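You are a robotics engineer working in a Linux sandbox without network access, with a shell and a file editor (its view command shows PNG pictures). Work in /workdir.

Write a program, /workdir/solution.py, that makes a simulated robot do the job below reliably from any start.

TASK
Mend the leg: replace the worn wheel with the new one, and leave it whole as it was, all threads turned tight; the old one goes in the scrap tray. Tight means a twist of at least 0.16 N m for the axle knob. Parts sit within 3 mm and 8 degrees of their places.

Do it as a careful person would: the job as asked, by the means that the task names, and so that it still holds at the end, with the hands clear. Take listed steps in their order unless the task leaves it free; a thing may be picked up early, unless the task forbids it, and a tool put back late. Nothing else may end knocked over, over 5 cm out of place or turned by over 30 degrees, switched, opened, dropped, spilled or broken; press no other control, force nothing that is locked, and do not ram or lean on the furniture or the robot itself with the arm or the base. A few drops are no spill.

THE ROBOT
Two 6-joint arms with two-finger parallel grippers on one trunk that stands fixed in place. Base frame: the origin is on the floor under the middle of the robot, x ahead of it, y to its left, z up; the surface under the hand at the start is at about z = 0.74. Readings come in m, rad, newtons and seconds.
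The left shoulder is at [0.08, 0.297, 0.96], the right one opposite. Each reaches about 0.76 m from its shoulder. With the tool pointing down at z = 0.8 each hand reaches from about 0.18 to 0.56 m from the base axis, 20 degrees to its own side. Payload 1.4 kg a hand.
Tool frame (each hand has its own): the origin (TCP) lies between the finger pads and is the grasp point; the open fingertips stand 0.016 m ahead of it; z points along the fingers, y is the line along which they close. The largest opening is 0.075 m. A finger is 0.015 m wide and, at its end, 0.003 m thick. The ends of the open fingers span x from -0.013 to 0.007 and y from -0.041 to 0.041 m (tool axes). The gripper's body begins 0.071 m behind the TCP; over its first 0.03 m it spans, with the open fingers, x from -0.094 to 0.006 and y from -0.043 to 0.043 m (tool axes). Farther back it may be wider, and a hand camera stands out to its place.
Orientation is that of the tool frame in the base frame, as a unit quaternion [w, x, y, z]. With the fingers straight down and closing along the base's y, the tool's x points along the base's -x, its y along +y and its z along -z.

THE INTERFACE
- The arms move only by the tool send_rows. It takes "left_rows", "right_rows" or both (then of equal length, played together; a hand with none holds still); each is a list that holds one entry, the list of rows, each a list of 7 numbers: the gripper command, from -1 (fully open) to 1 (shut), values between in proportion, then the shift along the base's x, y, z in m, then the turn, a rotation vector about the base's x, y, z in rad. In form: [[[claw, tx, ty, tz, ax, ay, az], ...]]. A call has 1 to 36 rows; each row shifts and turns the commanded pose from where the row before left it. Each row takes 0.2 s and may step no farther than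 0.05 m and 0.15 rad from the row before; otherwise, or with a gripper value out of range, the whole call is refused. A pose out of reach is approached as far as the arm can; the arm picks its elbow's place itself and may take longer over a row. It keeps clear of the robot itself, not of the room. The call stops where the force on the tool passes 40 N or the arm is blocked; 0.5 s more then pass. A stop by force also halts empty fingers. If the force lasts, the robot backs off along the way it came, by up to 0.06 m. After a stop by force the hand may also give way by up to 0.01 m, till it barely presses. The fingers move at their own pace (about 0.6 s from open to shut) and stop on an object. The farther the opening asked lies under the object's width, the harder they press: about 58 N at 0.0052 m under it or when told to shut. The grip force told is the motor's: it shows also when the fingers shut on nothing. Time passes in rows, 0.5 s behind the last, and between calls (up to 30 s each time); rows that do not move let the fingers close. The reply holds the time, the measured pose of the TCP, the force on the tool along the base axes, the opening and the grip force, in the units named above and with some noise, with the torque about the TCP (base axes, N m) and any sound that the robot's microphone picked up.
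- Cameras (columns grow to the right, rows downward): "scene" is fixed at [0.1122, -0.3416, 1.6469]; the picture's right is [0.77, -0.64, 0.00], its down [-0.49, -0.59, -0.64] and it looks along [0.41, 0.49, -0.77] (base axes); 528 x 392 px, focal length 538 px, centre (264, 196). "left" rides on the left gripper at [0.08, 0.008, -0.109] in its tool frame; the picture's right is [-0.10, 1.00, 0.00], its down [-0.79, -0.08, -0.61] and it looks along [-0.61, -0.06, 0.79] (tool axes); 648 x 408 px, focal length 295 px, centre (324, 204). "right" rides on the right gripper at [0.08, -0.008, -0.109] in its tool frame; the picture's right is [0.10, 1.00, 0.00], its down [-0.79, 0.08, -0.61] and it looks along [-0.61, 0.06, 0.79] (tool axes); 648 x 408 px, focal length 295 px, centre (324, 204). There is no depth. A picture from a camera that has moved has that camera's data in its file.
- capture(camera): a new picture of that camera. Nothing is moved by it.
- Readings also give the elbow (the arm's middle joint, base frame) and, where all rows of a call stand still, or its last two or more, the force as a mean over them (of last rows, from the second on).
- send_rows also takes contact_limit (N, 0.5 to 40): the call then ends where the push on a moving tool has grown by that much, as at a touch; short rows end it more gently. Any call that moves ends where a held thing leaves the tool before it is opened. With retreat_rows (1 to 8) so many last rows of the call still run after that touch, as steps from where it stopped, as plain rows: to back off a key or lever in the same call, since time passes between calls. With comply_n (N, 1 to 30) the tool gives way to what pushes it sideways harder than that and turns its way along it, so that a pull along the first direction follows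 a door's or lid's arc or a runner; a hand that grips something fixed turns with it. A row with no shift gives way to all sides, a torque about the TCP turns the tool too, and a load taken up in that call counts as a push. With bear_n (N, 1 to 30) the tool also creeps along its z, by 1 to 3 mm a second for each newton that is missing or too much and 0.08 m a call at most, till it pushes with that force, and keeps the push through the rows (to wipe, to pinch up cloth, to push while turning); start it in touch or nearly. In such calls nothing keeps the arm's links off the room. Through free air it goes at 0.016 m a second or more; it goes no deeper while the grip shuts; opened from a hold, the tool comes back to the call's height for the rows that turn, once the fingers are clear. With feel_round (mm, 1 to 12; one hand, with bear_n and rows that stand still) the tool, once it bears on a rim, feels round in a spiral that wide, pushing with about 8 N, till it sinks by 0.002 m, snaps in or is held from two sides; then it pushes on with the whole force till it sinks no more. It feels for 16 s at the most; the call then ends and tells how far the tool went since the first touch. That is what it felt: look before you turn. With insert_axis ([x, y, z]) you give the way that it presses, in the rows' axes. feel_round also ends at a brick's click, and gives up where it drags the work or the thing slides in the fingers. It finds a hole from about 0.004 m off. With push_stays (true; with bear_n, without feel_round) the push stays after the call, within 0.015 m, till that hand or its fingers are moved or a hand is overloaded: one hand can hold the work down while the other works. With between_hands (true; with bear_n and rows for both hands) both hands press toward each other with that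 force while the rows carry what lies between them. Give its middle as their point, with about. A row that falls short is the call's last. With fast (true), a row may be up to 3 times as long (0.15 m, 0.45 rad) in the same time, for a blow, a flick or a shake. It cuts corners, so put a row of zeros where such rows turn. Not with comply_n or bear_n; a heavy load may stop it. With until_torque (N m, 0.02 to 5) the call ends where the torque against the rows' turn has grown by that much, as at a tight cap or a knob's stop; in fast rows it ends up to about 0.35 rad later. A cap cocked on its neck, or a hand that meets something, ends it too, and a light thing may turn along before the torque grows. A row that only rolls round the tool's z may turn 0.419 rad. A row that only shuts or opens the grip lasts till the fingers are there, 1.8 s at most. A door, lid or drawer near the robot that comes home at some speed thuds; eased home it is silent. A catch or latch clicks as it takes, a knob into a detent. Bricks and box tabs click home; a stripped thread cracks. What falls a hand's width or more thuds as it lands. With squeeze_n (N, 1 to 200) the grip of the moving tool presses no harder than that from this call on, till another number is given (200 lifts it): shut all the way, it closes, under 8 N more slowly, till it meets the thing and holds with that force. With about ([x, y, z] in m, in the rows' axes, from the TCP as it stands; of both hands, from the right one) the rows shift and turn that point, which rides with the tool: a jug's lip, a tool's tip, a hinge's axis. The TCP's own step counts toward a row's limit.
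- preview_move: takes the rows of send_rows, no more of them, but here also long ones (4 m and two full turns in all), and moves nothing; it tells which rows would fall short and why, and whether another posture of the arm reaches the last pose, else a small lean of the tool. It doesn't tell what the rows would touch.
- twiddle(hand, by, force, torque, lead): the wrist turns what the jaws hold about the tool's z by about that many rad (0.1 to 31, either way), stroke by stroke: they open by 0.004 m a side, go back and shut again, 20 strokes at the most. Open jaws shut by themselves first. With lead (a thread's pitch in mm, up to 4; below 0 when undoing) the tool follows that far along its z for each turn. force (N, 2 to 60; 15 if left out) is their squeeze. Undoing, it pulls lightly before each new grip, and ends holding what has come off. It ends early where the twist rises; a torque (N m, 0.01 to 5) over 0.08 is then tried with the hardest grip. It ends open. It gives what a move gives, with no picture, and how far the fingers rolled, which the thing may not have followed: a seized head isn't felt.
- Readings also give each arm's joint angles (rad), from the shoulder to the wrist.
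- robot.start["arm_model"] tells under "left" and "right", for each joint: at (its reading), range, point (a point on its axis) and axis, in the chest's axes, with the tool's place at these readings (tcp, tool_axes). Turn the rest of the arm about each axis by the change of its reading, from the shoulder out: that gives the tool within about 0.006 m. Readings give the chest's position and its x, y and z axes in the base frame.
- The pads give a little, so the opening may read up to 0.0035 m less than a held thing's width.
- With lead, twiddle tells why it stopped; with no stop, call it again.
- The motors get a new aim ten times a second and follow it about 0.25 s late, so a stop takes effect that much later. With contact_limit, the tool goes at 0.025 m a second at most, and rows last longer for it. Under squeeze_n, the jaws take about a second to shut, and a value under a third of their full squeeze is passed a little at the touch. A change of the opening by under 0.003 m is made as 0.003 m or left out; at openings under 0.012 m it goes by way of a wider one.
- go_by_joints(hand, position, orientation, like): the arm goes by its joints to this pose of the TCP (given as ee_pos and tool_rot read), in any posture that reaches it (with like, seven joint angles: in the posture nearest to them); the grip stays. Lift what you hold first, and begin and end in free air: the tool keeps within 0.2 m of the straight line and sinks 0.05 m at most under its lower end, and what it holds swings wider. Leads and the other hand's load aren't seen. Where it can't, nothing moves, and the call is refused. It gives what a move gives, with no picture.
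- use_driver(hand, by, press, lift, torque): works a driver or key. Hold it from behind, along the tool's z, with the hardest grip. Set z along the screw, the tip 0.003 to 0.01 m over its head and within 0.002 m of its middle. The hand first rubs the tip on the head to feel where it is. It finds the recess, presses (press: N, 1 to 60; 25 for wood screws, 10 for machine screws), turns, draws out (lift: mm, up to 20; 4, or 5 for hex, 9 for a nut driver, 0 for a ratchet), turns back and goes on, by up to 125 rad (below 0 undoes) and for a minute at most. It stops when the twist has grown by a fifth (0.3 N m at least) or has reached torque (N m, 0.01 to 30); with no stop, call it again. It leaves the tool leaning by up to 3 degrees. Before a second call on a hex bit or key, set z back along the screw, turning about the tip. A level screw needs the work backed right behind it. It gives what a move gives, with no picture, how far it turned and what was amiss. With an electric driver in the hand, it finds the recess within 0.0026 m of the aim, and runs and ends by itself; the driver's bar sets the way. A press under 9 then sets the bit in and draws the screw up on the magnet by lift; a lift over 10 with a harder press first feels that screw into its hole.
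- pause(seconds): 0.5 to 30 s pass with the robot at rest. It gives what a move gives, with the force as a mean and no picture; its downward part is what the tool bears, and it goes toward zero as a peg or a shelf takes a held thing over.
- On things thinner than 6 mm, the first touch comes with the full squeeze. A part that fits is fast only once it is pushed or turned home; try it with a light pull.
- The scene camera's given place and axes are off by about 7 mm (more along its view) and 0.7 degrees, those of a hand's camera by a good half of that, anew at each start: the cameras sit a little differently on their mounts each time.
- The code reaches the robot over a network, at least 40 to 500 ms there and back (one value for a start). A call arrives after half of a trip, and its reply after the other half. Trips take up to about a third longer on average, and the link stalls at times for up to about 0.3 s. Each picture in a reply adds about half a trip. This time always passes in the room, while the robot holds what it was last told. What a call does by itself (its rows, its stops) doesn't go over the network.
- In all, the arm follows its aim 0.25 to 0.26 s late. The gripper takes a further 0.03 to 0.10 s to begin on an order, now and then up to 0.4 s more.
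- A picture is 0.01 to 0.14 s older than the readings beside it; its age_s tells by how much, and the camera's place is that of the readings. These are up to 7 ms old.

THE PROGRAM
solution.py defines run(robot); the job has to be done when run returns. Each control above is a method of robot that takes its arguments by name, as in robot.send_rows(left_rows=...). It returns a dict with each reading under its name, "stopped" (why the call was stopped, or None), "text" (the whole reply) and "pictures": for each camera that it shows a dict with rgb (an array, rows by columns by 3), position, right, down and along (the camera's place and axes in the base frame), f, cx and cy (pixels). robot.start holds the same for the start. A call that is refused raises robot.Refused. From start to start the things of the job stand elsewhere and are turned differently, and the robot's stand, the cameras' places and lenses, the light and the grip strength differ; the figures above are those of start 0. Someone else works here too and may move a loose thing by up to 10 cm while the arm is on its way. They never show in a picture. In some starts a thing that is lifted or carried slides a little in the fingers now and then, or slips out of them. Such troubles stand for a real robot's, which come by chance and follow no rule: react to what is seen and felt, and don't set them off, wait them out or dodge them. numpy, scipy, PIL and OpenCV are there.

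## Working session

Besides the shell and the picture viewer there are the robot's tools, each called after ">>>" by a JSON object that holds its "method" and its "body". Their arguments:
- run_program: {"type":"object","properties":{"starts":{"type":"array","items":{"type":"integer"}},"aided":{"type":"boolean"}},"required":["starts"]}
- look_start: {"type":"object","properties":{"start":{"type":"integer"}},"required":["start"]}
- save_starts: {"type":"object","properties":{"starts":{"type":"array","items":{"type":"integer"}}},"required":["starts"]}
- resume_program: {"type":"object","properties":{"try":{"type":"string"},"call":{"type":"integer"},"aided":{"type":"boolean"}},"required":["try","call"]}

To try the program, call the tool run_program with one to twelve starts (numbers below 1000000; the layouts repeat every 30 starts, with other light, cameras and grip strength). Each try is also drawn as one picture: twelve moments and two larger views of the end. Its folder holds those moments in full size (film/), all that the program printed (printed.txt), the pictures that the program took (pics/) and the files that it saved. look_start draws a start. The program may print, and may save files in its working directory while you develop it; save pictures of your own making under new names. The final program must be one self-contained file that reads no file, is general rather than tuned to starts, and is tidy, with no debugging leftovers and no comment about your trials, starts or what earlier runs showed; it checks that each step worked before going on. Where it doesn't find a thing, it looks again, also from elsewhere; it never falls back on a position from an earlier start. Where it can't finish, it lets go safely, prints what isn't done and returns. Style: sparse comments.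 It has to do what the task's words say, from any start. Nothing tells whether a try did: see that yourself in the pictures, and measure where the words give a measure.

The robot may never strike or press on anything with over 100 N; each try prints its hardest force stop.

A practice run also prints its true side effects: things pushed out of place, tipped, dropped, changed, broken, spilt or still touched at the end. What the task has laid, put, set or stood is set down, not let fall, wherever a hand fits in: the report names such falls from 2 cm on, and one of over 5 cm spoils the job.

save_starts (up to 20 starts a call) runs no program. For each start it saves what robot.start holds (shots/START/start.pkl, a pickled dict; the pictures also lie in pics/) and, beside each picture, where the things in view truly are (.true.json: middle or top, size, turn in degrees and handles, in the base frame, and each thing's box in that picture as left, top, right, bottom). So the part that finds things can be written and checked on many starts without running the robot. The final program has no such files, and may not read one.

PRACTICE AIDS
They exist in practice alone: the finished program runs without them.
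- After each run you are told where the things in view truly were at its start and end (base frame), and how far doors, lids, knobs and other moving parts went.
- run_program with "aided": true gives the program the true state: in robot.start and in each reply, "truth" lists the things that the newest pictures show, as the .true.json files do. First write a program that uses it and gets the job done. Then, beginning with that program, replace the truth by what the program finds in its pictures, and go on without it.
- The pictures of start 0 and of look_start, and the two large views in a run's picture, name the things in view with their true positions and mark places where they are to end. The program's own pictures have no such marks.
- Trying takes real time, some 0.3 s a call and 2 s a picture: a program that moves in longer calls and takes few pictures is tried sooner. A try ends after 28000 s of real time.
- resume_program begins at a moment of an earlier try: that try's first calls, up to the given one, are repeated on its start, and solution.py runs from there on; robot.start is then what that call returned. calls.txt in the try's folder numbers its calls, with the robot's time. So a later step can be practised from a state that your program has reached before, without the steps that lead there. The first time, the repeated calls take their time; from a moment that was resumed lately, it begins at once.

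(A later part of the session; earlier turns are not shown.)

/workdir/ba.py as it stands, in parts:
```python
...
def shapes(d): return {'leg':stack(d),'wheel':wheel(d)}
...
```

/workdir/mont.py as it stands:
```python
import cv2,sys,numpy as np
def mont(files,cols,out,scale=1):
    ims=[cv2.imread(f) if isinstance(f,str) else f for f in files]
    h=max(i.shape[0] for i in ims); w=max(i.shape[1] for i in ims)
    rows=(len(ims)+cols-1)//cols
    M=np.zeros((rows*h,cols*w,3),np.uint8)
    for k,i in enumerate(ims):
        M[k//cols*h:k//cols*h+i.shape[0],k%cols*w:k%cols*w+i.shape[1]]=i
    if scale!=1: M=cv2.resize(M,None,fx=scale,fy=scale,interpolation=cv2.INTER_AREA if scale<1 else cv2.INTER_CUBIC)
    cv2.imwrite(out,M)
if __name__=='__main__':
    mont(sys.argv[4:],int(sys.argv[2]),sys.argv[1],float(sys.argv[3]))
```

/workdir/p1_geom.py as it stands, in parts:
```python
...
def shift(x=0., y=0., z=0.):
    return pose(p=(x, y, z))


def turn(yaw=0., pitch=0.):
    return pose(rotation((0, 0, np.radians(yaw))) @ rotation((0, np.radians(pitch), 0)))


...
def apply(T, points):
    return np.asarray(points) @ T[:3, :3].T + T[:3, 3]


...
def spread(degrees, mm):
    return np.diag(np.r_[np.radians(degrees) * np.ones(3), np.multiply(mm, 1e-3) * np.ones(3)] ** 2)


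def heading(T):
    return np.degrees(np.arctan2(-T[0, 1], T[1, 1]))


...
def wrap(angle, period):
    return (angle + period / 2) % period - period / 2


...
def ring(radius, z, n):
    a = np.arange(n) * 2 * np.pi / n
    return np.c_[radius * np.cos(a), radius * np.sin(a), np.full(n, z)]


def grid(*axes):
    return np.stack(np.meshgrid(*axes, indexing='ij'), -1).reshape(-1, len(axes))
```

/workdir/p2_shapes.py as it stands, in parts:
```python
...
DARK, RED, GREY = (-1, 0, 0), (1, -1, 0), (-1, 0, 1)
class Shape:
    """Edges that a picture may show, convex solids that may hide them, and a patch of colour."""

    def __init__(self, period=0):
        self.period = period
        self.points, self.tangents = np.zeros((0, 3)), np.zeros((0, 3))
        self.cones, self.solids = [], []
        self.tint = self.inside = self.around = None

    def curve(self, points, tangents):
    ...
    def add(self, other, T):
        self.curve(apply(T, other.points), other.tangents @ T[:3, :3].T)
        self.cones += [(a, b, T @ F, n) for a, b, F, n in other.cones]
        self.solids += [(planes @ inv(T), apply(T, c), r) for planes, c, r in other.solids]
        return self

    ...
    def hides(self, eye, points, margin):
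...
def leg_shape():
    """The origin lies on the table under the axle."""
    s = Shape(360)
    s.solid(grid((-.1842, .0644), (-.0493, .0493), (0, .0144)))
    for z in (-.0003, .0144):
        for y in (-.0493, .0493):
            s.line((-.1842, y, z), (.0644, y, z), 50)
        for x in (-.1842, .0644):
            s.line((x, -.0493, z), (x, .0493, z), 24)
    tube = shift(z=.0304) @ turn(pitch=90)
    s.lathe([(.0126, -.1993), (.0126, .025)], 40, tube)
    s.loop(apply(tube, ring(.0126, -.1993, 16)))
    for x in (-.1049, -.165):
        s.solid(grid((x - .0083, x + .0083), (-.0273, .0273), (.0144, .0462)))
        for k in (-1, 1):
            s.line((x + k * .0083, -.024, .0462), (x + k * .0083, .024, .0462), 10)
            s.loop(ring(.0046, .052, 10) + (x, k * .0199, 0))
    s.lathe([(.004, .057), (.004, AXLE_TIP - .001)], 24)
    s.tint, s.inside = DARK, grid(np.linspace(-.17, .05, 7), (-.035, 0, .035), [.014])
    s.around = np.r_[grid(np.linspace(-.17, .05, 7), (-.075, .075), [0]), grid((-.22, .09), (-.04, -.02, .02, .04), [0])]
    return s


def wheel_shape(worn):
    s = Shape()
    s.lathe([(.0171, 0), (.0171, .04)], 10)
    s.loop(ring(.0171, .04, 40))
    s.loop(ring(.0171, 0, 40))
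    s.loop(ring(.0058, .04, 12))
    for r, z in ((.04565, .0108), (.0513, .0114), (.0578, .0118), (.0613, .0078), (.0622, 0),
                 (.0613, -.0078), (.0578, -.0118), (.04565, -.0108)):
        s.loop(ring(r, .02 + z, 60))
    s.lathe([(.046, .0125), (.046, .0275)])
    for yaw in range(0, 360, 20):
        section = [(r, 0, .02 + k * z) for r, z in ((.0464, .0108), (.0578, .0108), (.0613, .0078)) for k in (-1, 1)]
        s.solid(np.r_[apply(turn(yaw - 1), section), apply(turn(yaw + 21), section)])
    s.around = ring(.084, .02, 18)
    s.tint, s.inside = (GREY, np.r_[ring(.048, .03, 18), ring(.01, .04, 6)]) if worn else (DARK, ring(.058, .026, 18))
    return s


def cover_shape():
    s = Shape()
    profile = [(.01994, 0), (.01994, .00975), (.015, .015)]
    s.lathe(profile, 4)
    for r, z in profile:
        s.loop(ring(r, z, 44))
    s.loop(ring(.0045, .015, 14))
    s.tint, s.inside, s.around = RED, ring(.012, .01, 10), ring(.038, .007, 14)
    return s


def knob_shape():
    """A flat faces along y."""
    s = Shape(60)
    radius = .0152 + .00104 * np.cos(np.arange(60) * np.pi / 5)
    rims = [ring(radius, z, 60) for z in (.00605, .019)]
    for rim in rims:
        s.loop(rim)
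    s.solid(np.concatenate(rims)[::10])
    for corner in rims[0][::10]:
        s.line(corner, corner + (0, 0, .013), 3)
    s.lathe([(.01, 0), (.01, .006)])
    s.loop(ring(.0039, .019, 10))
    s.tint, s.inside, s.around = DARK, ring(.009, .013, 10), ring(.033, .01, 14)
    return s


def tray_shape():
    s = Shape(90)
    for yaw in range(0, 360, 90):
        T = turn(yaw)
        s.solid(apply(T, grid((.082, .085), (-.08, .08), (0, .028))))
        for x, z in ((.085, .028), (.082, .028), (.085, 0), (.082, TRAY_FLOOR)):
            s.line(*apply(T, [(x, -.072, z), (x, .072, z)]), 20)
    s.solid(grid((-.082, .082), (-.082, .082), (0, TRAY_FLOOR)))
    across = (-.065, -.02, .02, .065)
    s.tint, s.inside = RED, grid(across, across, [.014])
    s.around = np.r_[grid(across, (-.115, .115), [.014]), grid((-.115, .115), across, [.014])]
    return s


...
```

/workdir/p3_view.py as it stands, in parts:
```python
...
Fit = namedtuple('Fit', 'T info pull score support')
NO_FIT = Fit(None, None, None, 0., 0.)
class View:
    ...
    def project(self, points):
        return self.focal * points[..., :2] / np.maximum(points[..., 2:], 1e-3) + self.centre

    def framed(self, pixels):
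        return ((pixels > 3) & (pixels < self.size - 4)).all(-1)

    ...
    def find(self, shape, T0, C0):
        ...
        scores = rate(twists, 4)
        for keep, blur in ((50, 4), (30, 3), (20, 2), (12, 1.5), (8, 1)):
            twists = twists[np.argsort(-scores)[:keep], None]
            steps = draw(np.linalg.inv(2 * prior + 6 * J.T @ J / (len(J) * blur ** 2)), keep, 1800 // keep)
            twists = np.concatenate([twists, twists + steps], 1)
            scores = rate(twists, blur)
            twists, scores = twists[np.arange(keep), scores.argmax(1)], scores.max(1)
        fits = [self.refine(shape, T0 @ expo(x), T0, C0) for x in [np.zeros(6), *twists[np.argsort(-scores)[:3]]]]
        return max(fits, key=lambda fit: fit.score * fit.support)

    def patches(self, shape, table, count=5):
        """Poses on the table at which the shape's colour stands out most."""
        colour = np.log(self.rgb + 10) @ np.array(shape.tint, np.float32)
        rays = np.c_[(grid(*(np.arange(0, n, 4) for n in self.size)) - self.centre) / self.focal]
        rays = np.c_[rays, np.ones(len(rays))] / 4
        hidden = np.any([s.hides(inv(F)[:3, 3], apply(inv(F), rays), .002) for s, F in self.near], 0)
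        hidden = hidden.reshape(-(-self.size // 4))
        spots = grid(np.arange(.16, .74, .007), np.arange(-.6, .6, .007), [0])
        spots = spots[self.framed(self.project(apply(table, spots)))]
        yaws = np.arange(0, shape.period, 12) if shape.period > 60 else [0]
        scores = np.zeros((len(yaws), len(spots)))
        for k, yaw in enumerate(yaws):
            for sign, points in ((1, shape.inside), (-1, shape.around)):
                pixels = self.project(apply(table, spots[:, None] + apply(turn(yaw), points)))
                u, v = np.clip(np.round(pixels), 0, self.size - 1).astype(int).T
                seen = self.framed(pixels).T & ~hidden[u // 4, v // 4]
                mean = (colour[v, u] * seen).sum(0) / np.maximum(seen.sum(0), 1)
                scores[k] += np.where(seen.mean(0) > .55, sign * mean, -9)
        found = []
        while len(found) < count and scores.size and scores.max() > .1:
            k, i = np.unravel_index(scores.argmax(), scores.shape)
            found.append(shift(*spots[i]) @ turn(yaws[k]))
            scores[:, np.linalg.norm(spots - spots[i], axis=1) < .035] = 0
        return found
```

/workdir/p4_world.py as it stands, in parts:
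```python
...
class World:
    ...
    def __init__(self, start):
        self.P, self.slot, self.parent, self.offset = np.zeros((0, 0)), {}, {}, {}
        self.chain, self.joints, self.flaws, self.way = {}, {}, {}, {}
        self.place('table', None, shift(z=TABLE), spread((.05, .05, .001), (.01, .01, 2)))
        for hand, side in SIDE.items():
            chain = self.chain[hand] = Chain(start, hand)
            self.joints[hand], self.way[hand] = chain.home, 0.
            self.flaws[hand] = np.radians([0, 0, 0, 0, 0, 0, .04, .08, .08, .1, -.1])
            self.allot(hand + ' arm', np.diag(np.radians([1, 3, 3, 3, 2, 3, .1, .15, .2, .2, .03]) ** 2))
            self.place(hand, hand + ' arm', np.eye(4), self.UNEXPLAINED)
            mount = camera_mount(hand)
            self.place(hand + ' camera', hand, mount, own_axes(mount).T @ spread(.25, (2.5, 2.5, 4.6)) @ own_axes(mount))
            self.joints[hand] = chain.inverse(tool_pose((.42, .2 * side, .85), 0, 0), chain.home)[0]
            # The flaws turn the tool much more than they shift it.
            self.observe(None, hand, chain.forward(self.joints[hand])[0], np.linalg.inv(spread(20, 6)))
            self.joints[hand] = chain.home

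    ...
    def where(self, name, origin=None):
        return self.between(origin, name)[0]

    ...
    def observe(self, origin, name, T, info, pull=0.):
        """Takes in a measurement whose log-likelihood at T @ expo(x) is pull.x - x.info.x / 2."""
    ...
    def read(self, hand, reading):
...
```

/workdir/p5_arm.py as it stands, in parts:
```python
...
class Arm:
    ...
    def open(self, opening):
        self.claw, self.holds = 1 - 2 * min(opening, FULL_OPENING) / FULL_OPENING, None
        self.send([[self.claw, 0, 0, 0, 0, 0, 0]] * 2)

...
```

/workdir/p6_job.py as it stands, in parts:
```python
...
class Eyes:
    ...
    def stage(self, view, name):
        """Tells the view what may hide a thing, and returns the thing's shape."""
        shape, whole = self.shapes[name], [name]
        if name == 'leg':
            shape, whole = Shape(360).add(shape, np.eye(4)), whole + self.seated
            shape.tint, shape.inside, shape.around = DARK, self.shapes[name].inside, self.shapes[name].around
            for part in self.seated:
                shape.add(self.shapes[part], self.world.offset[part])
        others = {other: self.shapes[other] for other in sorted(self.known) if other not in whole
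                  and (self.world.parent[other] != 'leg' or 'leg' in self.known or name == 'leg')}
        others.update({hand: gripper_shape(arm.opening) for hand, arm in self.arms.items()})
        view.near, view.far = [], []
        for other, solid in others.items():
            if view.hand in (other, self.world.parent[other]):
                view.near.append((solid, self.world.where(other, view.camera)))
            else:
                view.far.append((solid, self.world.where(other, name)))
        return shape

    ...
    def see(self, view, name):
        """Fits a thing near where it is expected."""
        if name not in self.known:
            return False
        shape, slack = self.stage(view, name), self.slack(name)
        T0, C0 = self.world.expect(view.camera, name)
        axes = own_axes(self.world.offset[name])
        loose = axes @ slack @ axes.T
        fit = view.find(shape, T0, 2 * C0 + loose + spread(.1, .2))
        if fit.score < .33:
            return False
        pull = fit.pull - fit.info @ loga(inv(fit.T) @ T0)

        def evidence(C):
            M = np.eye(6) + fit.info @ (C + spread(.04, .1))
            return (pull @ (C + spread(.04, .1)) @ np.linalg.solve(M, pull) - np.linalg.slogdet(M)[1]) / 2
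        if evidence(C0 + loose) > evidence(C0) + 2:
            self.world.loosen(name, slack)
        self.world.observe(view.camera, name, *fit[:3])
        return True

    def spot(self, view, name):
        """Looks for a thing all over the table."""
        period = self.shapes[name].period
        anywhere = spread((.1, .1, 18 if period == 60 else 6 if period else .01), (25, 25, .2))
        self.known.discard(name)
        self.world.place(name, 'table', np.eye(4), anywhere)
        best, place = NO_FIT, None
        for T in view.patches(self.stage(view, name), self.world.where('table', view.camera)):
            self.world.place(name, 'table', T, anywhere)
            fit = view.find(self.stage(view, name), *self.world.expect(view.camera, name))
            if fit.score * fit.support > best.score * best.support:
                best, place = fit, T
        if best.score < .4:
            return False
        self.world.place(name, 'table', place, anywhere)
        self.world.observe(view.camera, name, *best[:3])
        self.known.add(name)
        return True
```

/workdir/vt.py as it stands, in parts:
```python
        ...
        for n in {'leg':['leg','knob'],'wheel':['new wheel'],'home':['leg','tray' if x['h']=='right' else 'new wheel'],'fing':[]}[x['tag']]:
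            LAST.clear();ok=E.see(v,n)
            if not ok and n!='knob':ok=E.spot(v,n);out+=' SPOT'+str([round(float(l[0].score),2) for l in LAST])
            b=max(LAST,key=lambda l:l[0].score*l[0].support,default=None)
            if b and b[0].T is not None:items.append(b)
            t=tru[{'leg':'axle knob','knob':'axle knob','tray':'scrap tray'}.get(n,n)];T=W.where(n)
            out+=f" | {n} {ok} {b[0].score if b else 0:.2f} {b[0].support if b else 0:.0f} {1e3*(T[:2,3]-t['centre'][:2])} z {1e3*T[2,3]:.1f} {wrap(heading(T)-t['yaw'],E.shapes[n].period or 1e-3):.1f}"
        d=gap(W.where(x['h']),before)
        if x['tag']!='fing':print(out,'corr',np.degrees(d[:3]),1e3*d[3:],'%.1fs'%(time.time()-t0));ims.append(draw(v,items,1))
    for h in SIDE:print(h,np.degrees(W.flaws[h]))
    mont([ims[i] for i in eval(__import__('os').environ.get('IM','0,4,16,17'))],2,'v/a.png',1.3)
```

```bash
cd /workdir; python - <<'EOF'
s=open('p2_shapes.py').read()
s=s.replace("        self.tint = self.inside = self.around = None\n","")
s=s.replace("self.cones, self.solids = [], []","self.cones, self.solids, self.patches = [], [], []")
s=s.replace('''Edges that a picture may show, convex solids that may hide them, and a patch of colour."""''','''Edges that a picture may show, convex solids that may hide them, and patches of colour.

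    A patch is a mix of the colour channels, points where it is high, and points around those.
    """''')
s=s.replace("        return self\n","        self.patches += [(mix, apply(T, inside), apply(T, around)) for mix, inside, around in other.patches]\n        return self\n")
s=s.replace('''    s.tint, s.inside = DARK, grid(np.linspace(-.17, .05, 7), (-.035, 0, .035), [.014])
    s.around = np.r_[grid(np.linspace(-.17, .05, 7), (-.075, .075), [0]), grid((-.22, .09), (-.04, -.02, .02, .04), [0])]
''','''    along = np.linspace(-.17, .05, 7)
    s.patches.append((GREY, np.r_[grid(along, (-.035, .035), [.014]), grid(along - .02, [0], [.035])],
                      np.r_[grid(along, (-.075, .075), [0]), grid((-.22, .09), (-.04, -.02, .02, .04), [0])]))
''')
s=s.replace('''    s.around = ring(.084, .02, 18)
    s.tint, s.inside = (GREY, np.r_[ring(.048, .03, 18), ring(.01, .04, 6)]) if worn else (DARK, ring(.058, .026, 18))
''','''    s.patches.append((GREY, ring(.048, .03, 18), ring(.084, .02, 18)) if worn else
                     (DARK, ring(.058, .026, 18), ring(.084, .02, 18)))
''')
s=s.replace("s.tint, s.inside, s.around = RED, ring(.012, .01, 10), ring(.038, .007, 14)","s.patches.append((RED, ring(.016, .008, 10), ring(.038, .007, 14)))")
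s=s.replace("s.tint, s.inside, s.around = DARK, ring(.009, .013, 10), ring(.033, .01, 14)","s.patches.append((DARK, ring(.009, .013, 10), ring(.033, .01, 14)))")
s=s.replace('''    s.tint, s.inside = RED, grid(across, across, [.014])
    s.around = np.r_[grid(across, (-.115, .115), [.014]), grid((-.115, .115), across, [.014])]
''','''    s.patches.append((RED, grid(across, across, [.014]),
                      np.r_[grid(across, (-.115, .115), [.014]), grid((-.115, .115), across, [.014])]))
''')
open('p2_shapes.py','w').write(s)
s=open('p3_view.py').read()
a=s.index('    def patches(')
s=s[:a]+'''    def candidates(self, shape, table):
        """Poses on the table at which the shape's colours stand out most."""
        rays = (grid(*(np.arange(0, n, 4) for n in self.size)) - self.centre) / self.focal
        rays = np.c_[rays, np.ones(len(rays))] / 4
        hidden = np.any([s.hides(inv(F)[:3, 3], apply(inv(F), rays), .002) for s, F in self.near], 0)
        hidden = hidden.reshape(-(-self.size // 4))
        spots = grid(np.arange(.16, .74, .007), np.arange(-.6, .6, .007), [0])
        spots = spots[self.framed(self.project(apply(table, spots)))]
        yaws = np.arange(0, shape.period, 12) if shape.period > 60 else np.zeros(1)
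        scores = np.zeros((len(yaws), len(spots)))
        for mix, inside, around in shape.patches:
            colour = np.log(self.rgb + 10) @ np.array(mix, np.float32)
            for k, yaw in enumerate(yaws):
                for sign, points in ((1, inside), (-1, around)):
                    pixels = self.project(apply(table, spots)[:, None] + apply(turn(yaw), points) @ table[:3, :3].T)
                    u, v = np.clip(np.round(pixels), 0, self.size - 1).astype(int).T
                    seen = self.framed(pixels).T & ~hidden[u // 4, v // 4]
                    mean = (colour[v, u] * seen).sum(0) / np.maximum(seen.sum(0), 1)
                    scores[k] += np.where(seen.mean(0) > .5, sign * mean, -9)
        found = []
        while len(found) < 7 and scores.size and scores.max() > .15:
            k, i = np.unravel_index(scores.argmax(), scores.shape)
            found.append(shift(*spots[i]) @ turn(yaws[k]))
            alike = np.abs(wrap(yaws - yaws[k], shape.period or 1)) < 20
            scores[np.ix_(alike, np.linalg.norm(spots - spots[i], axis=1) < .035)] = 0
        return found


'''
open('p3_view.py','w').write(s)
s=open('p6_job.py').read()
s=s.replace("            shape.tint, shape.inside, shape.around = DARK, self.shapes[name].inside, self.shapes[name].around\n","")
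s=s.replace("view.patches(","view.candidates(")
s=s.replace('''        best, place = NO_FIT, None
''','''        best = NO_FIT
''').replace('''            if fit.score * fit.support > best.score * best.support:
                best, place = fit, T
        if best.score < .4:
            return False
        self.world.place(name, 'table', place, anywhere)
''','''            best = max(best, fit, key=merit)
        if best.score < .45 or best.support < 25:
            return False
        T = self.world.where(view.camera, 'table') @ best.T
        self.world.place(name, 'table', shift(*T[:2, 3]) @ turn(heading(T)), spread((.1, .1, 90), (300, 300, .2)))
''')
s=s.replace('''        if name not in self.known:
            return False
''','''        if not {name, self.world.parent.get(name)} <= self.known | {'table', *SIDE}:
            return False
''')
s=s.replace("        self.known.add(name)\n","        self.world.observe(None, name, self.world.where(name), np.diag([0, 0, 0 if period else 1e8, 0, 0, 0]))\n        self.known.add(name)\n") if 0 else s
s=s.replace("spread((.1, .1, 90), (300, 300, .2)))","spread((.1, .1, 90 if period else .01), (300, 300, .2)))")
open('p6_job.py','w').write(s)
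s=open('p3_view.py').read()
s=s.replace("key=lambda fit: fit.score * fit.support)","key=merit)").replace('''0., 0.)

''','''0., 0.)


def merit(fit):
    return fit.score * fit.support

''',1)
open('p3_view.py','w').write(s)
s=open('p4_world.py').read()
s=s.replace("spread(20, 6)","spread(20, 4)");open('p4_world.py','w').write(s)
s=open('vt.py').read()
s=s.replace("            LAST.clear();ok=E.see(v,n)\n","            LAST.clear();pre=n in E.known and W.where(n,v.camera);ok=E.see(v,n)\n            if not ok and LAST and n=='leg':items.append((Fit(pre,0,0,0,0),*LAST[0][1:]))\n")
s=s.replace("if not ok and n!='knob':","if not ok and n!='knob' and (n not in E.known or n!='leg'):")
s=s.replace("            if b and b[0].T is not None:","            if ok:").replace("T=W.where(n)\n","T=W.where(n) if n in W.offset else np.eye(4)\n")
s=s.replace("        if x['tag']!='fing':print(","        if x['tag']!='fing':\n          if 'False' in out or 'SPOT' in out or x['tag']=='home':print(len(ims),").replace(";ims.append(draw","\n          ims.append(draw")
open('vt.py','w').write(s)
EOF
python vt.py 0 1 3 6 12 | cut -c1-230;IM=0,25,26,27 python vt.py 9 | cut -c1-230
```

```text
left True 0.7891456763214022
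right True 0.9436664760751433
0 r leg   SPOT[0.63, 0.5, 0.49, 0.52, 0.41, 0.46, 0.4] | leg True 0.63 348 [0.7 0.9] z 740.2 -0.9 | knob True 0.77 54 [0.7 0.9] z 852.3 -2.2 corr [-0.8  0.9 -0. ] [-0.7 -0.7 -2.6] 2.6s
16 r home  | leg True 0.58 282 [-3.5  1.7] z 740.6 0.2 SPOT[0.6, 0.15, 0.52, 0.41, 0.61, 0.16, 0.59] | tray True 0.61 71 [-3.1  2.8] z 740.5 0.4 corr [ 0.4 -0.3 -0.2] [0.4 0.5 0.9] 1.2s
33 l home  | leg True 0.52 205 [ 0.3 -3.2] z 739.9 -0.5 SPOT[0.71, 0.25, 0.15, 0.22, 0.19, 0.2, 0.22] | new wheel True 0.71 150 [ 3.4 -4.6] z 739.7 0.0 corr [-0.4 -0.2  0.2] [ 0.4 -0.6  0.4] 1.2s
left [ 0.1 -1.   0.1 -1.3 -1.5 -3.7  0.1  0.1  0.1  0.1 -0.1]
right [-0.7  0.4 -0.7  1.  -0.5 -1.   0.   0.1  0.3  0.2 -0.1]
left True 0.7855961011425459
right True 0.9206689032535159
0 r leg   SPOT[0.61, 0.29, 0.61, 0.16, 0.12, 0.61, 0.44] | leg True 0.61 339 [ 0.6 -2.8] z 740.6 -0.8 | knob True 0.68 49 [ 0.8 -2.9] z 852.6 -1.6 corr [-0.4 -0.9  0.4] [ 1.2 -0.1 -1.8] 3.0s
16 r home  | leg True 0.58 308 [-0.5  0.9] z 740.7 0.4 SPOT[0.57, 0.58, 0.54, 0.52, 0.18, 0.53, 0.57] | tray True 0.58 84 [-0.  1.] z 740.6 -0.1 corr [ 0.9 -0.3 -0.3] [-0.2  1.2  1.5] 1.2s
33 l home  | leg True 0.57 350 [-3.4  3.5] z 740.0 0.6 SPOT[0.63, 0.14, 0.45, 0.15, 0.16, 0.16, 0.12] | new wheel True 0.63 191 [-6.4  4.3] z 740.0 0.0 corr [-0.5 -0.2  0.2] [-0.3 -1.   0.7] 1.2s
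left [-0.1  0.1 -0.6  1.3  1.2 -0.4  0.   0.1  0.2  0.1 -0.1]
right [ 0.7 -0.3 -0.4 -0.4  0.4 -1.3  0.1  0.1  0.3  0.1 -0.1]
left True 0.7946862986899638
right True 0.9023321159883977
0 r leg   SPOT[0.6, 0.15, 0.4, 0.41, 0.12, 0.35, 0.33] | leg True 0.60 335 [-3.5  4.4] z 740.9 1.4 | knob True 0.60 42 [-3.5  4.2] z 852.8 0.7 corr [-2.6 -0.1  0.2] [ 0.4 -2.3 -2.8] 3.3s
16 r home  | leg True 0.59 258 [-12.8  -4.3] z 740.6 1.0 SPOT[0.61, 0.62, 0.62, 0.61, 0.09, 0.06, 0.62] | tray True 0.62 115 [-13.1  -2.9] z 740.5 0.9 corr [ 0.6 -0.2 -0.1] [0.4 0.3 1.2] 1.2s
33 l home  | leg True 0.66 418 [ 1.4 -3.6] z 740.0 -0.1 SPOT[0.75, 0.21, 0.16, 0.37, 0.0, 0.15, 0.18] | new wheel True 0.75 226 [ 1.9 -4.7] z 739.9 0.0 corr [-0.6 -0.3  0.4] [ 1.  -0.6  1. ] 1.0s
left [-0.3 -0.6 -0.4 -1.2 -2.   1.3  0.1  0.2  0.2  0.1 -0.1]
right [ 0.3  0.6 -0.6  1.3  2.   0.8  0.   0.1  0.3  0.1 -0.1]
left True 0.8438726707805498
right True 0.8922929732708975
0 r leg   SPOT[0.64, 0.43, 0.4, 0.4, 0.4, 0.41, 0.39] | leg True 0.64 352 [ 0.5 -2.6] z 740.5 -2.6 | knob True 0.73 52 [ 0.5 -2.6] z 852.5 -3.4 corr [-1.   0.3 -0. ] [-0.2 -1.1 -1.6] 3.5s
16 r home  | leg True 0.63 321 [-7.5 -0.7] z 740.2 0.2 SPOT[0.64, 0.57, 0.54, 0.64, 0.13, 0.16, 0.11] | tray True 0.64 125 [-9.3 -2.6] z 740.1 -0.2 corr [ 0.6 -0.1 -0.2] [-1.   1.   0.3] 1.3s
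33 l home  | leg True 0.65 312 [-2.1 -5.5] z 740.2 -1.1 SPOT[0.81, 0.21, 0.13, 0.19, 0.17, 0.81, 0.18] | new wheel True 0.81 251 [ 4.5 -5.6] z 740.3 -0.0 corr [-0.4 -0.1  0.1] [-0.4 -0.5  0.7] 1.2s
left [ 1.4 -0.9  0.2 -2.   0.7 -0.9  0.1  0.   0.2  0.1 -0.1]
right [-0.7 -0.1 -0.2  0.6  0.2 -2.4  0.   0.1  0.2  0.1 -0.1]
left True 0.8221845677393405
right True 0.9441632530122396
0 r leg   SPOT[0.61, 0.49, 0.4, 0.61, 0.4, 0.38, 0.52] | leg True 0.61 340 [ 1.7 -1.7] z 740.2 0.3 | knob True 0.74 51 [ 1.8 -1.7] z 852.3 0.5 corr [-0.5 -1.3  1. ] [1.  0.1 0.4] 2.6s
16 r home  | leg True 0.60 283 [ 2.1 -0.3] z 740.6 0.0 SPOT[0.57, 0.58, 0.42, 0.07, 0.49, 0.57, 0.33] | tray True 0.58 93 [ 0.3 -3.2] z 740.4 0.1 corr [ 0.5 -0.3 -0.2] [0.6 0.6 0.8] 1.3s
33 l home  | leg True 0.60 264 [ 11.  -12.5] z 739.0 -1.7 SPOT[0.76, 0.18, 0.19, 0.25, 0.19, 0.0, 0.18] | new wheel True 0.76 245 [ 20.1 -11.4] z 739.0 -0.0 corr [-0.4 -0.3  0.3] [ 1.  -0.5  0.5] 1.0s
35 l wheel SPOT[0.08, 0.68, 0.14, 0.15, 0.15, 0.19, 0.48, 0.68] | new wheel True 0.68 216 [ 19.8 -13.5] z 738.9 0.0 corr [-0.  -0.2 -0. ] [0.1 0.  0.6] 1.2s
left [ 0.4 -1.3  0.3 -4.9 -3.6 -1.5  0.1 -0.   0.1  0.1 -0.1]
right [-1.3 -0.  -0.4 -0.8  0.5 -0.8  0.   0.1  0.2  0.1 -0.1]
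left True 0.8467604213545628
right True 0.879689005665486
0 r leg   SPOT[0.61, 0.4, 0.38, 0.4, 0.39, 0.34, 0.41] | leg True 0.61 329 [ 0.1 -1.7] z 740.6 -2.8 | knob True 0.71 50 [-0.1 -1.9] z 852.5 -3.1 corr [-0.3  1.3 -0.3] [-1.3 -0.2 -1.6] 3.5s
16 r home  | leg True 0.64 282 [-9.3  1.1] z 740.6 0.1 SPOT[0.57, 0.5, 0.57, 0.1, 0.57, 0.5, 0.14] | tray True 0.57 102 [-11.8   0.2] z 740.5 0.8 corr [ 0.4 -0.2 -0.2] [-0.3  0.6 -0.2] 1.3s
26 l leg   | leg False 0.10 34 [-8.7 -1.4] z 741.0 -0.4 | knob False 0.16 15 [-8.5 -1.5] z 853.1 -0.2 corr [0. 0. 0.] [0. 0. 0.] 0.3s
33 l home  | leg True 0.56 142 [-9.1 -0.2] z 740.0 0.3 SPOT[0.15, 0.7, 0.23, 0.14, 0.18, 0.19, 0.2] | new wheel True 0.70 98 [-12.5   3.8] z 739.9 0.0 corr [-0.4 -0.1  0.1] [-0.4 -0.8  0.2] 1.1s
left [-0.1  2.1 -2.1  4.5  1.5 -0.  -0.   0.1  0.3  0.1 -0.1]
right [ 0.  -0.5  0.1  1.5 -0.4 -2.4  0.1  0.1  0.1  0.  -0.1]
```

View /workdir/v/a.png

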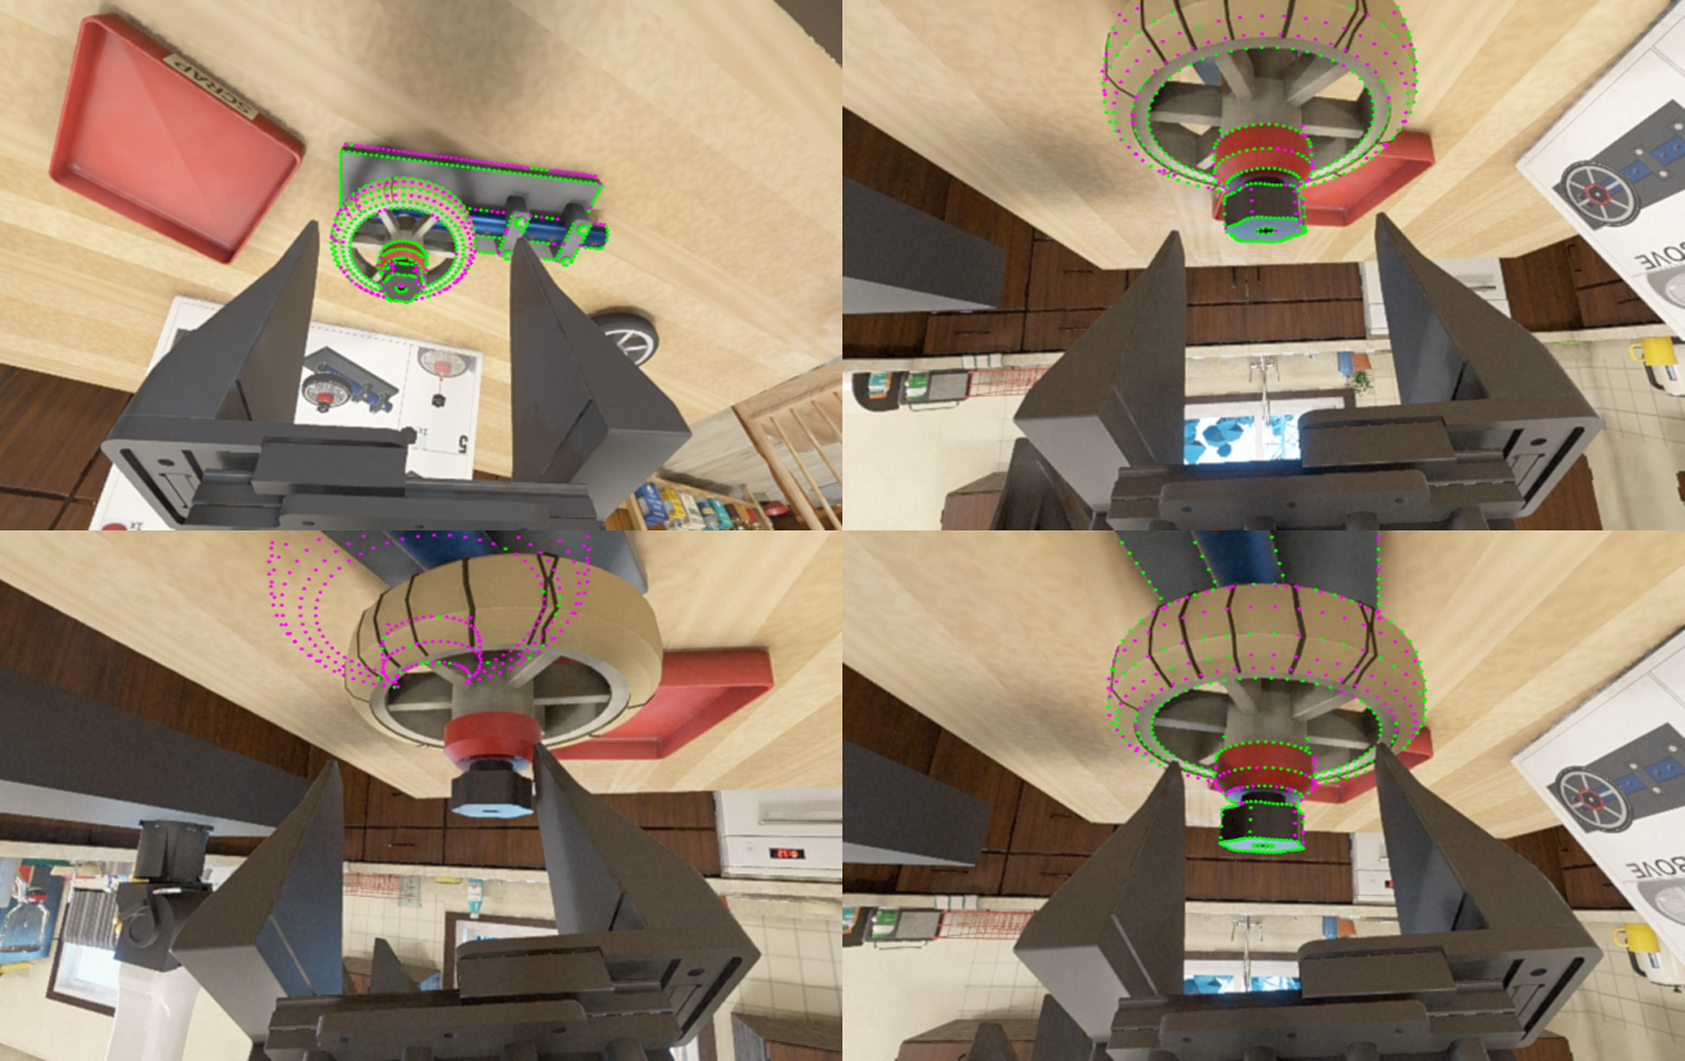

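```bash
cd /workdir; ls; wc -l p*.py; cat p1_geom.py p2_shapes.py
```

```text
ba.py
crop.py
dim.pkl
dim0.py
dim1.0.pkl
dim1.5.pkl
draw.py
e1.pkl
e2.pkl
err.py
err2.py
err3.py
err4.py
fing.pkl
fing.py
fing2.py
fingO.pkl
kin.py
kinpart.py
kt.py
mod0.py
mont.py
p1_geom.py
p2_shapes.py
p3_view.py
p4_world.py
p5_arm.py
p6_job.py
pics
runs
shots
show.py
solution.py
start0
t1.py
v
vis0.py
vt.py
x1.py
xlib.py
  126 p1_geom.py
  186 p2_shapes.py
  159 p3_view.py
  159 p4_world.py
   99 p5_arm.py
  101 p6_job.py
  830 total
"""Replaces the worn wheel of a rollator leg.

Outlines of the parts are fitted to the hand cameras' pictures. A Kalman filter joins these fits
with the arms' readings, and so learns both where things are and how the readings err.
Lengths are in metres and angles in degrees; a twist is [rotation vector in rad, shift].
"""
from collections import namedtuple

import cv2
import numpy as np
from scipy.linalg import block_diag
from scipy.spatial import ConvexHull
from scipy.spatial.transform import Rotation

TABLE = .74
TRAY_FLOOR = .004
AXLE_TIP = .126
THREAD_TOP = .1195
PITCH = .00125
FULL_OPENING = .075
SIDE = {'left': 1, 'right': -1}

# Heights count from a part's underside: `low` is how far down the fingers may reach.
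Part = namedtuple('Part', 'width low seat squeeze')
PARTS = {'knob': Part(.030, .005, .112, 30), 'cover': Part(.038, .001, .097, 30),
         'worn wheel': Part(.032, .029, .057, 55), 'new wheel': Part(.032, .029, .057, 55)}


class Failure(Exception):
    pass


class Lost(Failure):
    """A part is no longer in the fingers."""


# ---------------------------------------------------------------- geometry

def pose(R=np.eye(3), p=(0, 0, 0)):
    T = np.eye(4)
    T[:3, :3], T[:3, 3] = R, p
    return T


def rotation(vector):
    return cv2.Rodrigues(np.array(vector, float))[0]


def rotvec(R):
    return Rotation.from_matrix(R[:3, :3]).as_rotvec()


def shift(x=0., y=0., z=0.):
    return pose(p=(x, y, z))


def turn(yaw=0., pitch=0.):
    return pose(rotation((0, 0, np.radians(yaw))) @ rotation((0, np.radians(pitch), 0)))


def inv(T):
    return pose(T[:3, :3].T, -T[:3, :3].T @ T[:3, 3])


def apply(T, points):
    return np.asarray(points) @ T[:3, :3].T + T[:3, 3]


def expo(twist):
    return pose(rotation(twist[:3]), twist[3:])


def loga(T):
    return np.r_[rotvec(T), T[:3, 3]]


def nudged(T, twist):
    """T moved about its own origin by a twist in its parent's axes."""
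    return pose(rotation(twist[:3]) @ T[:3, :3], T[:3, 3] + twist[3:])


def gap(goal, T):
    """The twist that nudges T to goal."""
    return np.r_[rotvec(goal[:3, :3] @ T[:3, :3].T), goal[:3, 3] - T[:3, 3]]


def own_axes(T):
    return block_diag(T[:3, :3].T, T[:3, :3].T)


def adjoint(T):
    A = own_axes(T).T
    A[3:, :3] = np.cross(T[:3, 3], T[:3, :3].T).T
    return A


def spread(degrees, mm):
    return np.diag(np.r_[np.radians(degrees) * np.ones(3), np.multiply(mm, 1e-3) * np.ones(3)] ** 2)


def heading(T):
    return np.degrees(np.arctan2(-T[0, 1], T[1, 1]))


def lean(T):
    return np.degrees(np.arccos(np.clip(T[2, 2], -1, 1)))


def wrap(angle, period):
    return (angle + period / 2) % period - period / 2


def tool_pose(point, azimuth, tilt):
    """Fingertips at point, closing level, and tilted from straight down toward azimuth."""
    return shift(*point) @ turn(azimuth, 180 - tilt) @ shift(-.001, 0, -.016)


def ring(radius, z, n):
    a = np.arange(n) * 2 * np.pi / n
    return np.c_[radius * np.cos(a), radius * np.sin(a), np.full(n, z)]


def grid(*axes):
    return np.stack(np.meshgrid(*axes, indexing='ij'), -1).reshape(-1, len(axes))


# ---------------------------------------------------------------- shapes

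DARK, RED, GREY = (-1, 0, 0), (1, -1, 0), (-1, 0, 1)


class Shape:
    """Edges that a picture may show, convex solids that may hide them, and patches of colour.

    A patch is a mix of the colour channels, points where it is high, and points around those.
    """

    def __init__(self, period=0):
        self.period = period
        self.points, self.tangents = np.zeros((0, 3)), np.zeros((0, 3))
        self.cones, self.solids, self.patches = [], [], []

    def curve(self, points, tangents):
        self.points = np.r_[self.points, points]
        self.tangents = np.r_[self.tangents, tangents / np.linalg.norm(tangents, axis=1)[:, None]]

    def line(self, a, b, n):
        along = np.subtract(b, a)
        self.curve(a + np.outer((np.arange(n) + .5) / n, along), np.tile(along, (n, 1)))

    def loop(self, points):
        self.curve(points, np.roll(points, -1, 0) - np.roll(points, 1, 0))

    def solid(self, points):
        middle = np.mean(points, 0)
        planes = np.unique(np.round(ConvexHull(points).equations, 6), axis=0)
        self.solids.append((planes, middle, np.linalg.norm(points - middle, axis=1).max()))

    def lathe(self, profile, n=0, T=np.eye(4)):
        """A solid of revolution, with n points on each side of each cone's silhouette."""
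        self.solid(apply(T, np.concatenate([ring(r, z, 20) for r, z in profile])))
        self.cones += [(a, b, T, n) for a, b in zip(profile, profile[1:]) if n]

    def add(self, other, T):
        self.curve(apply(T, other.points), other.tangents @ T[:3, :3].T)
        self.cones += [(a, b, T @ F, n) for a, b, F, n in other.cones]
        self.solids += [(planes @ inv(T), apply(T, c), r) for planes, c, r in other.solids]
        self.patches += [(mix, apply(T, inside), apply(T, around)) for mix, inside, around in other.patches]
        return self

    def edges(self, eye):
        points, tangents = [self.points], [self.tangents]
        for (r0, z0), (r1, z1), T, n in self.cones:
            x, y, z = apply(inv(T), eye)
            cosine = (r0 + (r1 - r0) * (z - z0) / (z1 - z0)) / np.hypot(x, y)
            for side in (-1, 1) if abs(cosine) < 1 else ():
                a = np.arctan2(y, x) + side * np.arccos(cosine)
                foot, top = apply(T, [(r * np.cos(a), r * np.sin(a), h) for r, h in ((r0, z0), (r1, z1))])
                points.append(foot + np.outer((np.arange(n) + .5) / n, top - foot))
                tangents.append(np.tile((top - foot) / np.linalg.norm(top - foot), (n, 1)))
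        return np.concatenate(points), np.concatenate(tangents)

    def hides(self, eye, points, margin):
        hidden = np.zeros(len(points), bool)
        length = np.linalg.norm(points - eye, axis=1)
        rays = (points - eye) / length[:, None]
        for planes, middle, radius in self.solids:
            miss = np.sum((middle - eye) ** 2) - (rays @ (middle - eye)) ** 2
            i = np.flatnonzero(~hidden & (miss < (radius + .004) ** 2))
            slope = rays[i] @ planes[:, :3].T + 1e-12
            cross = (margin - planes[:, 3] - planes[:, :3] @ eye) / slope
            enter = np.where(slope < 0, cross, 0).max(1, initial=0)
            leave = np.where(slope > 0, cross, 9).min(1, initial=9)
            hidden[i] = enter < np.minimum(leave, length[i] - 3e-4)
        return hidden


def leg_shape():
    """The origin lies on the table under the axle."""
    s = Shape(360)
    s.solid(grid((-.1842, .0644), (-.0493, .0493), (0, .0144)))
    for z in (-.0003, .0144):
        for y in (-.0493, .0493):
            s.line((-.1842, y, z), (.0644, y, z), 50)
        for x in (-.1842, .0644):
            s.line((x, -.0493, z), (x, .0493, z), 24)
    tube = shift(z=.0304) @ turn(pitch=90)
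    s.lathe([(.0126, -.1993), (.0126, .025)], 40, tube)
    s.loop(apply(tube, ring(.0126, -.1993, 16)))
    for x in (-.1049, -.165):
        s.solid(grid((x - .0083, x + .0083), (-.0273, .0273), (.0144, .0462)))
        for k in (-1, 1):
            s.line((x + k * .0083, -.024, .0462), (x + k * .0083, .024, .0462), 10)
            s.loop(ring(.0046, .052, 10) + (x, k * .0199, 0))
    s.lathe([(.004, .057), (.004, AXLE_TIP - .001)], 24)
    along = np.linspace(-.17, .05, 7)
    s.patches.append((GREY, np.r_[grid(along, (-.035, .035), [.014]), grid(along - .02, [0], [.035])],
                      np.r_[grid(along, (-.075, .075), [0]), grid((-.22, .09), (-.04, -.02, .02, .04), [0])]))
    return s


def wheel_shape(worn):
    s = Shape()
    s.lathe([(.0171, 0), (.0171, .04)], 10)
    s.loop(ring(.0171, .04, 40))
    s.loop(ring(.0171, 0, 40))
    s.loop(ring(.0058, .04, 12))
    for r, z in ((.04565, .0108), (.0513, .0114), (.0578, .0118), (.0613, .0078), (.0622, 0),
                 (.0613, -.0078), (.0578, -.0118), (.04565, -.0108)):
        s.loop(ring(r, .02 + z, 60))
    s.lathe([(.046, .0125), (.046, .0275)])
    for yaw in range(0, 360, 20):
        section = [(r, 0, .02 + k * z) for r, z in ((.0464, .0108), (.0578, .0108), (.0613, .0078)) for k in (-1, 1)]
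        s.solid(np.r_[apply(turn(yaw - 1), section), apply(turn(yaw + 21), section)])
    s.patches.append((GREY, ring(.048, .03, 18), ring(.084, .02, 18)) if worn else
                     (DARK, ring(.058, .026, 18), ring(.084, .02, 18)))
    return s


def cover_shape():
    s = Shape()
    profile = [(.01994, 0), (.01994, .00975), (.015, .015)]
    s.lathe(profile, 4)
    for r, z in profile:
        s.loop(ring(r, z, 44))
    s.loop(ring(.0045, .015, 14))
    s.patches.append((RED, ring(.016, .008, 10), ring(.038, .007, 14)))
    return s


def knob_shape():
    """A flat faces along y."""
    s = Shape(60)
    radius = .0152 + .00104 * np.cos(np.arange(60) * np.pi / 5)
    rims = [ring(radius, z, 60) for z in (.00605, .019)]
    for rim in rims:
        s.loop(rim)
    s.solid(np.concatenate(rims)[::10])
    for corner in rims[0][::10]:
        s.line(corner, corner + (0, 0, .013), 3)
    s.lathe([(.01, 0), (.01, .006)])
    s.loop(ring(.0039, .019, 10))
    s.patches.append((DARK, ring(.009, .013, 10), ring(.033, .01, 14)))
    return s


def tray_shape():
    s = Shape(90)
    for yaw in range(0, 360, 90):
        T = turn(yaw)
        s.solid(apply(T, grid((.082, .085), (-.08, .08), (0, .028))))
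        for x, z in ((.085, .028), (.082, .028), (.085, 0), (.082, TRAY_FLOOR)):
            s.line(*apply(T, [(x, -.072, z), (x, .072, z)]), 20)
    s.solid(grid((-.082, .082), (-.082, .082), (0, TRAY_FLOOR)))
    across = (-.065, -.02, .02, .065)
    s.patches.append((RED, grid(across, across, [.014]),
                      np.r_[grid(across, (-.115, .115), [.014]), grid((-.115, .115), across, [.014])]))
    return s


def finger_outline(opening):
    s = Shape()
    corners = np.array([(4.92, .32, 16.33), (6.45, 2.58, 15.39), (-7.28, -.34, 12.4),
                        (6.51, 7.44, -12.18), (6.77, 24.23, -53.06), (-44.55, 1.83, -29.6)]) / 1000
    for side in (-1, 1):
        at = (corners + (0, opening / 2, 0)) * (1, side, 1)
        for a, b, n in ((0, 1, 2), (0, 2, 5), (1, 3, 14), (3, 4, 24), (2, 5, 24)):
            trim = (at[b] - at[a]) * (.25 if n == 2 else .06)
            s.line(at[a] + trim, at[b] - trim, n)
    return s


def gripper_shape(opening):
    s = Shape()
    tip = [(7, 0, 16), (7, 3, 16), (-7, 0, 13), (-7, 3, 13)]
    waist = [(7, 0, -12), (7, 8, -12), (-30, 0, -12), (-30, 8, -12)]
    root = [(7, 0, -62), (7, 28, -62), (-72, 0, -62), (-72, 28, -62)]
    for side in (-1, 1):
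        for corners in (tip + waist, waist + root):
            s.solid((np.array(corners) / 1000 + (0, opening / 2, 0)) * (1, side, 1))
    s.solid(grid((-.094, .01), (-.062, .062), (-.11, -.061)))
    s.solid(grid((-.08, -.01), (-.035, .035), (-.25, -.1)))
    return s


def camera_mount(hand):
    side = SIDE[hand]
    right, along = np.array([-.097 * side, .995, 0]), np.array([-.609, -.059 * side, .791])
    axes = Rotation.from_matrix(np.c_[right, np.cross(along, right), along]).as_matrix()
    return pose(axes, (.0801, .0078 * side, -.1096))
```

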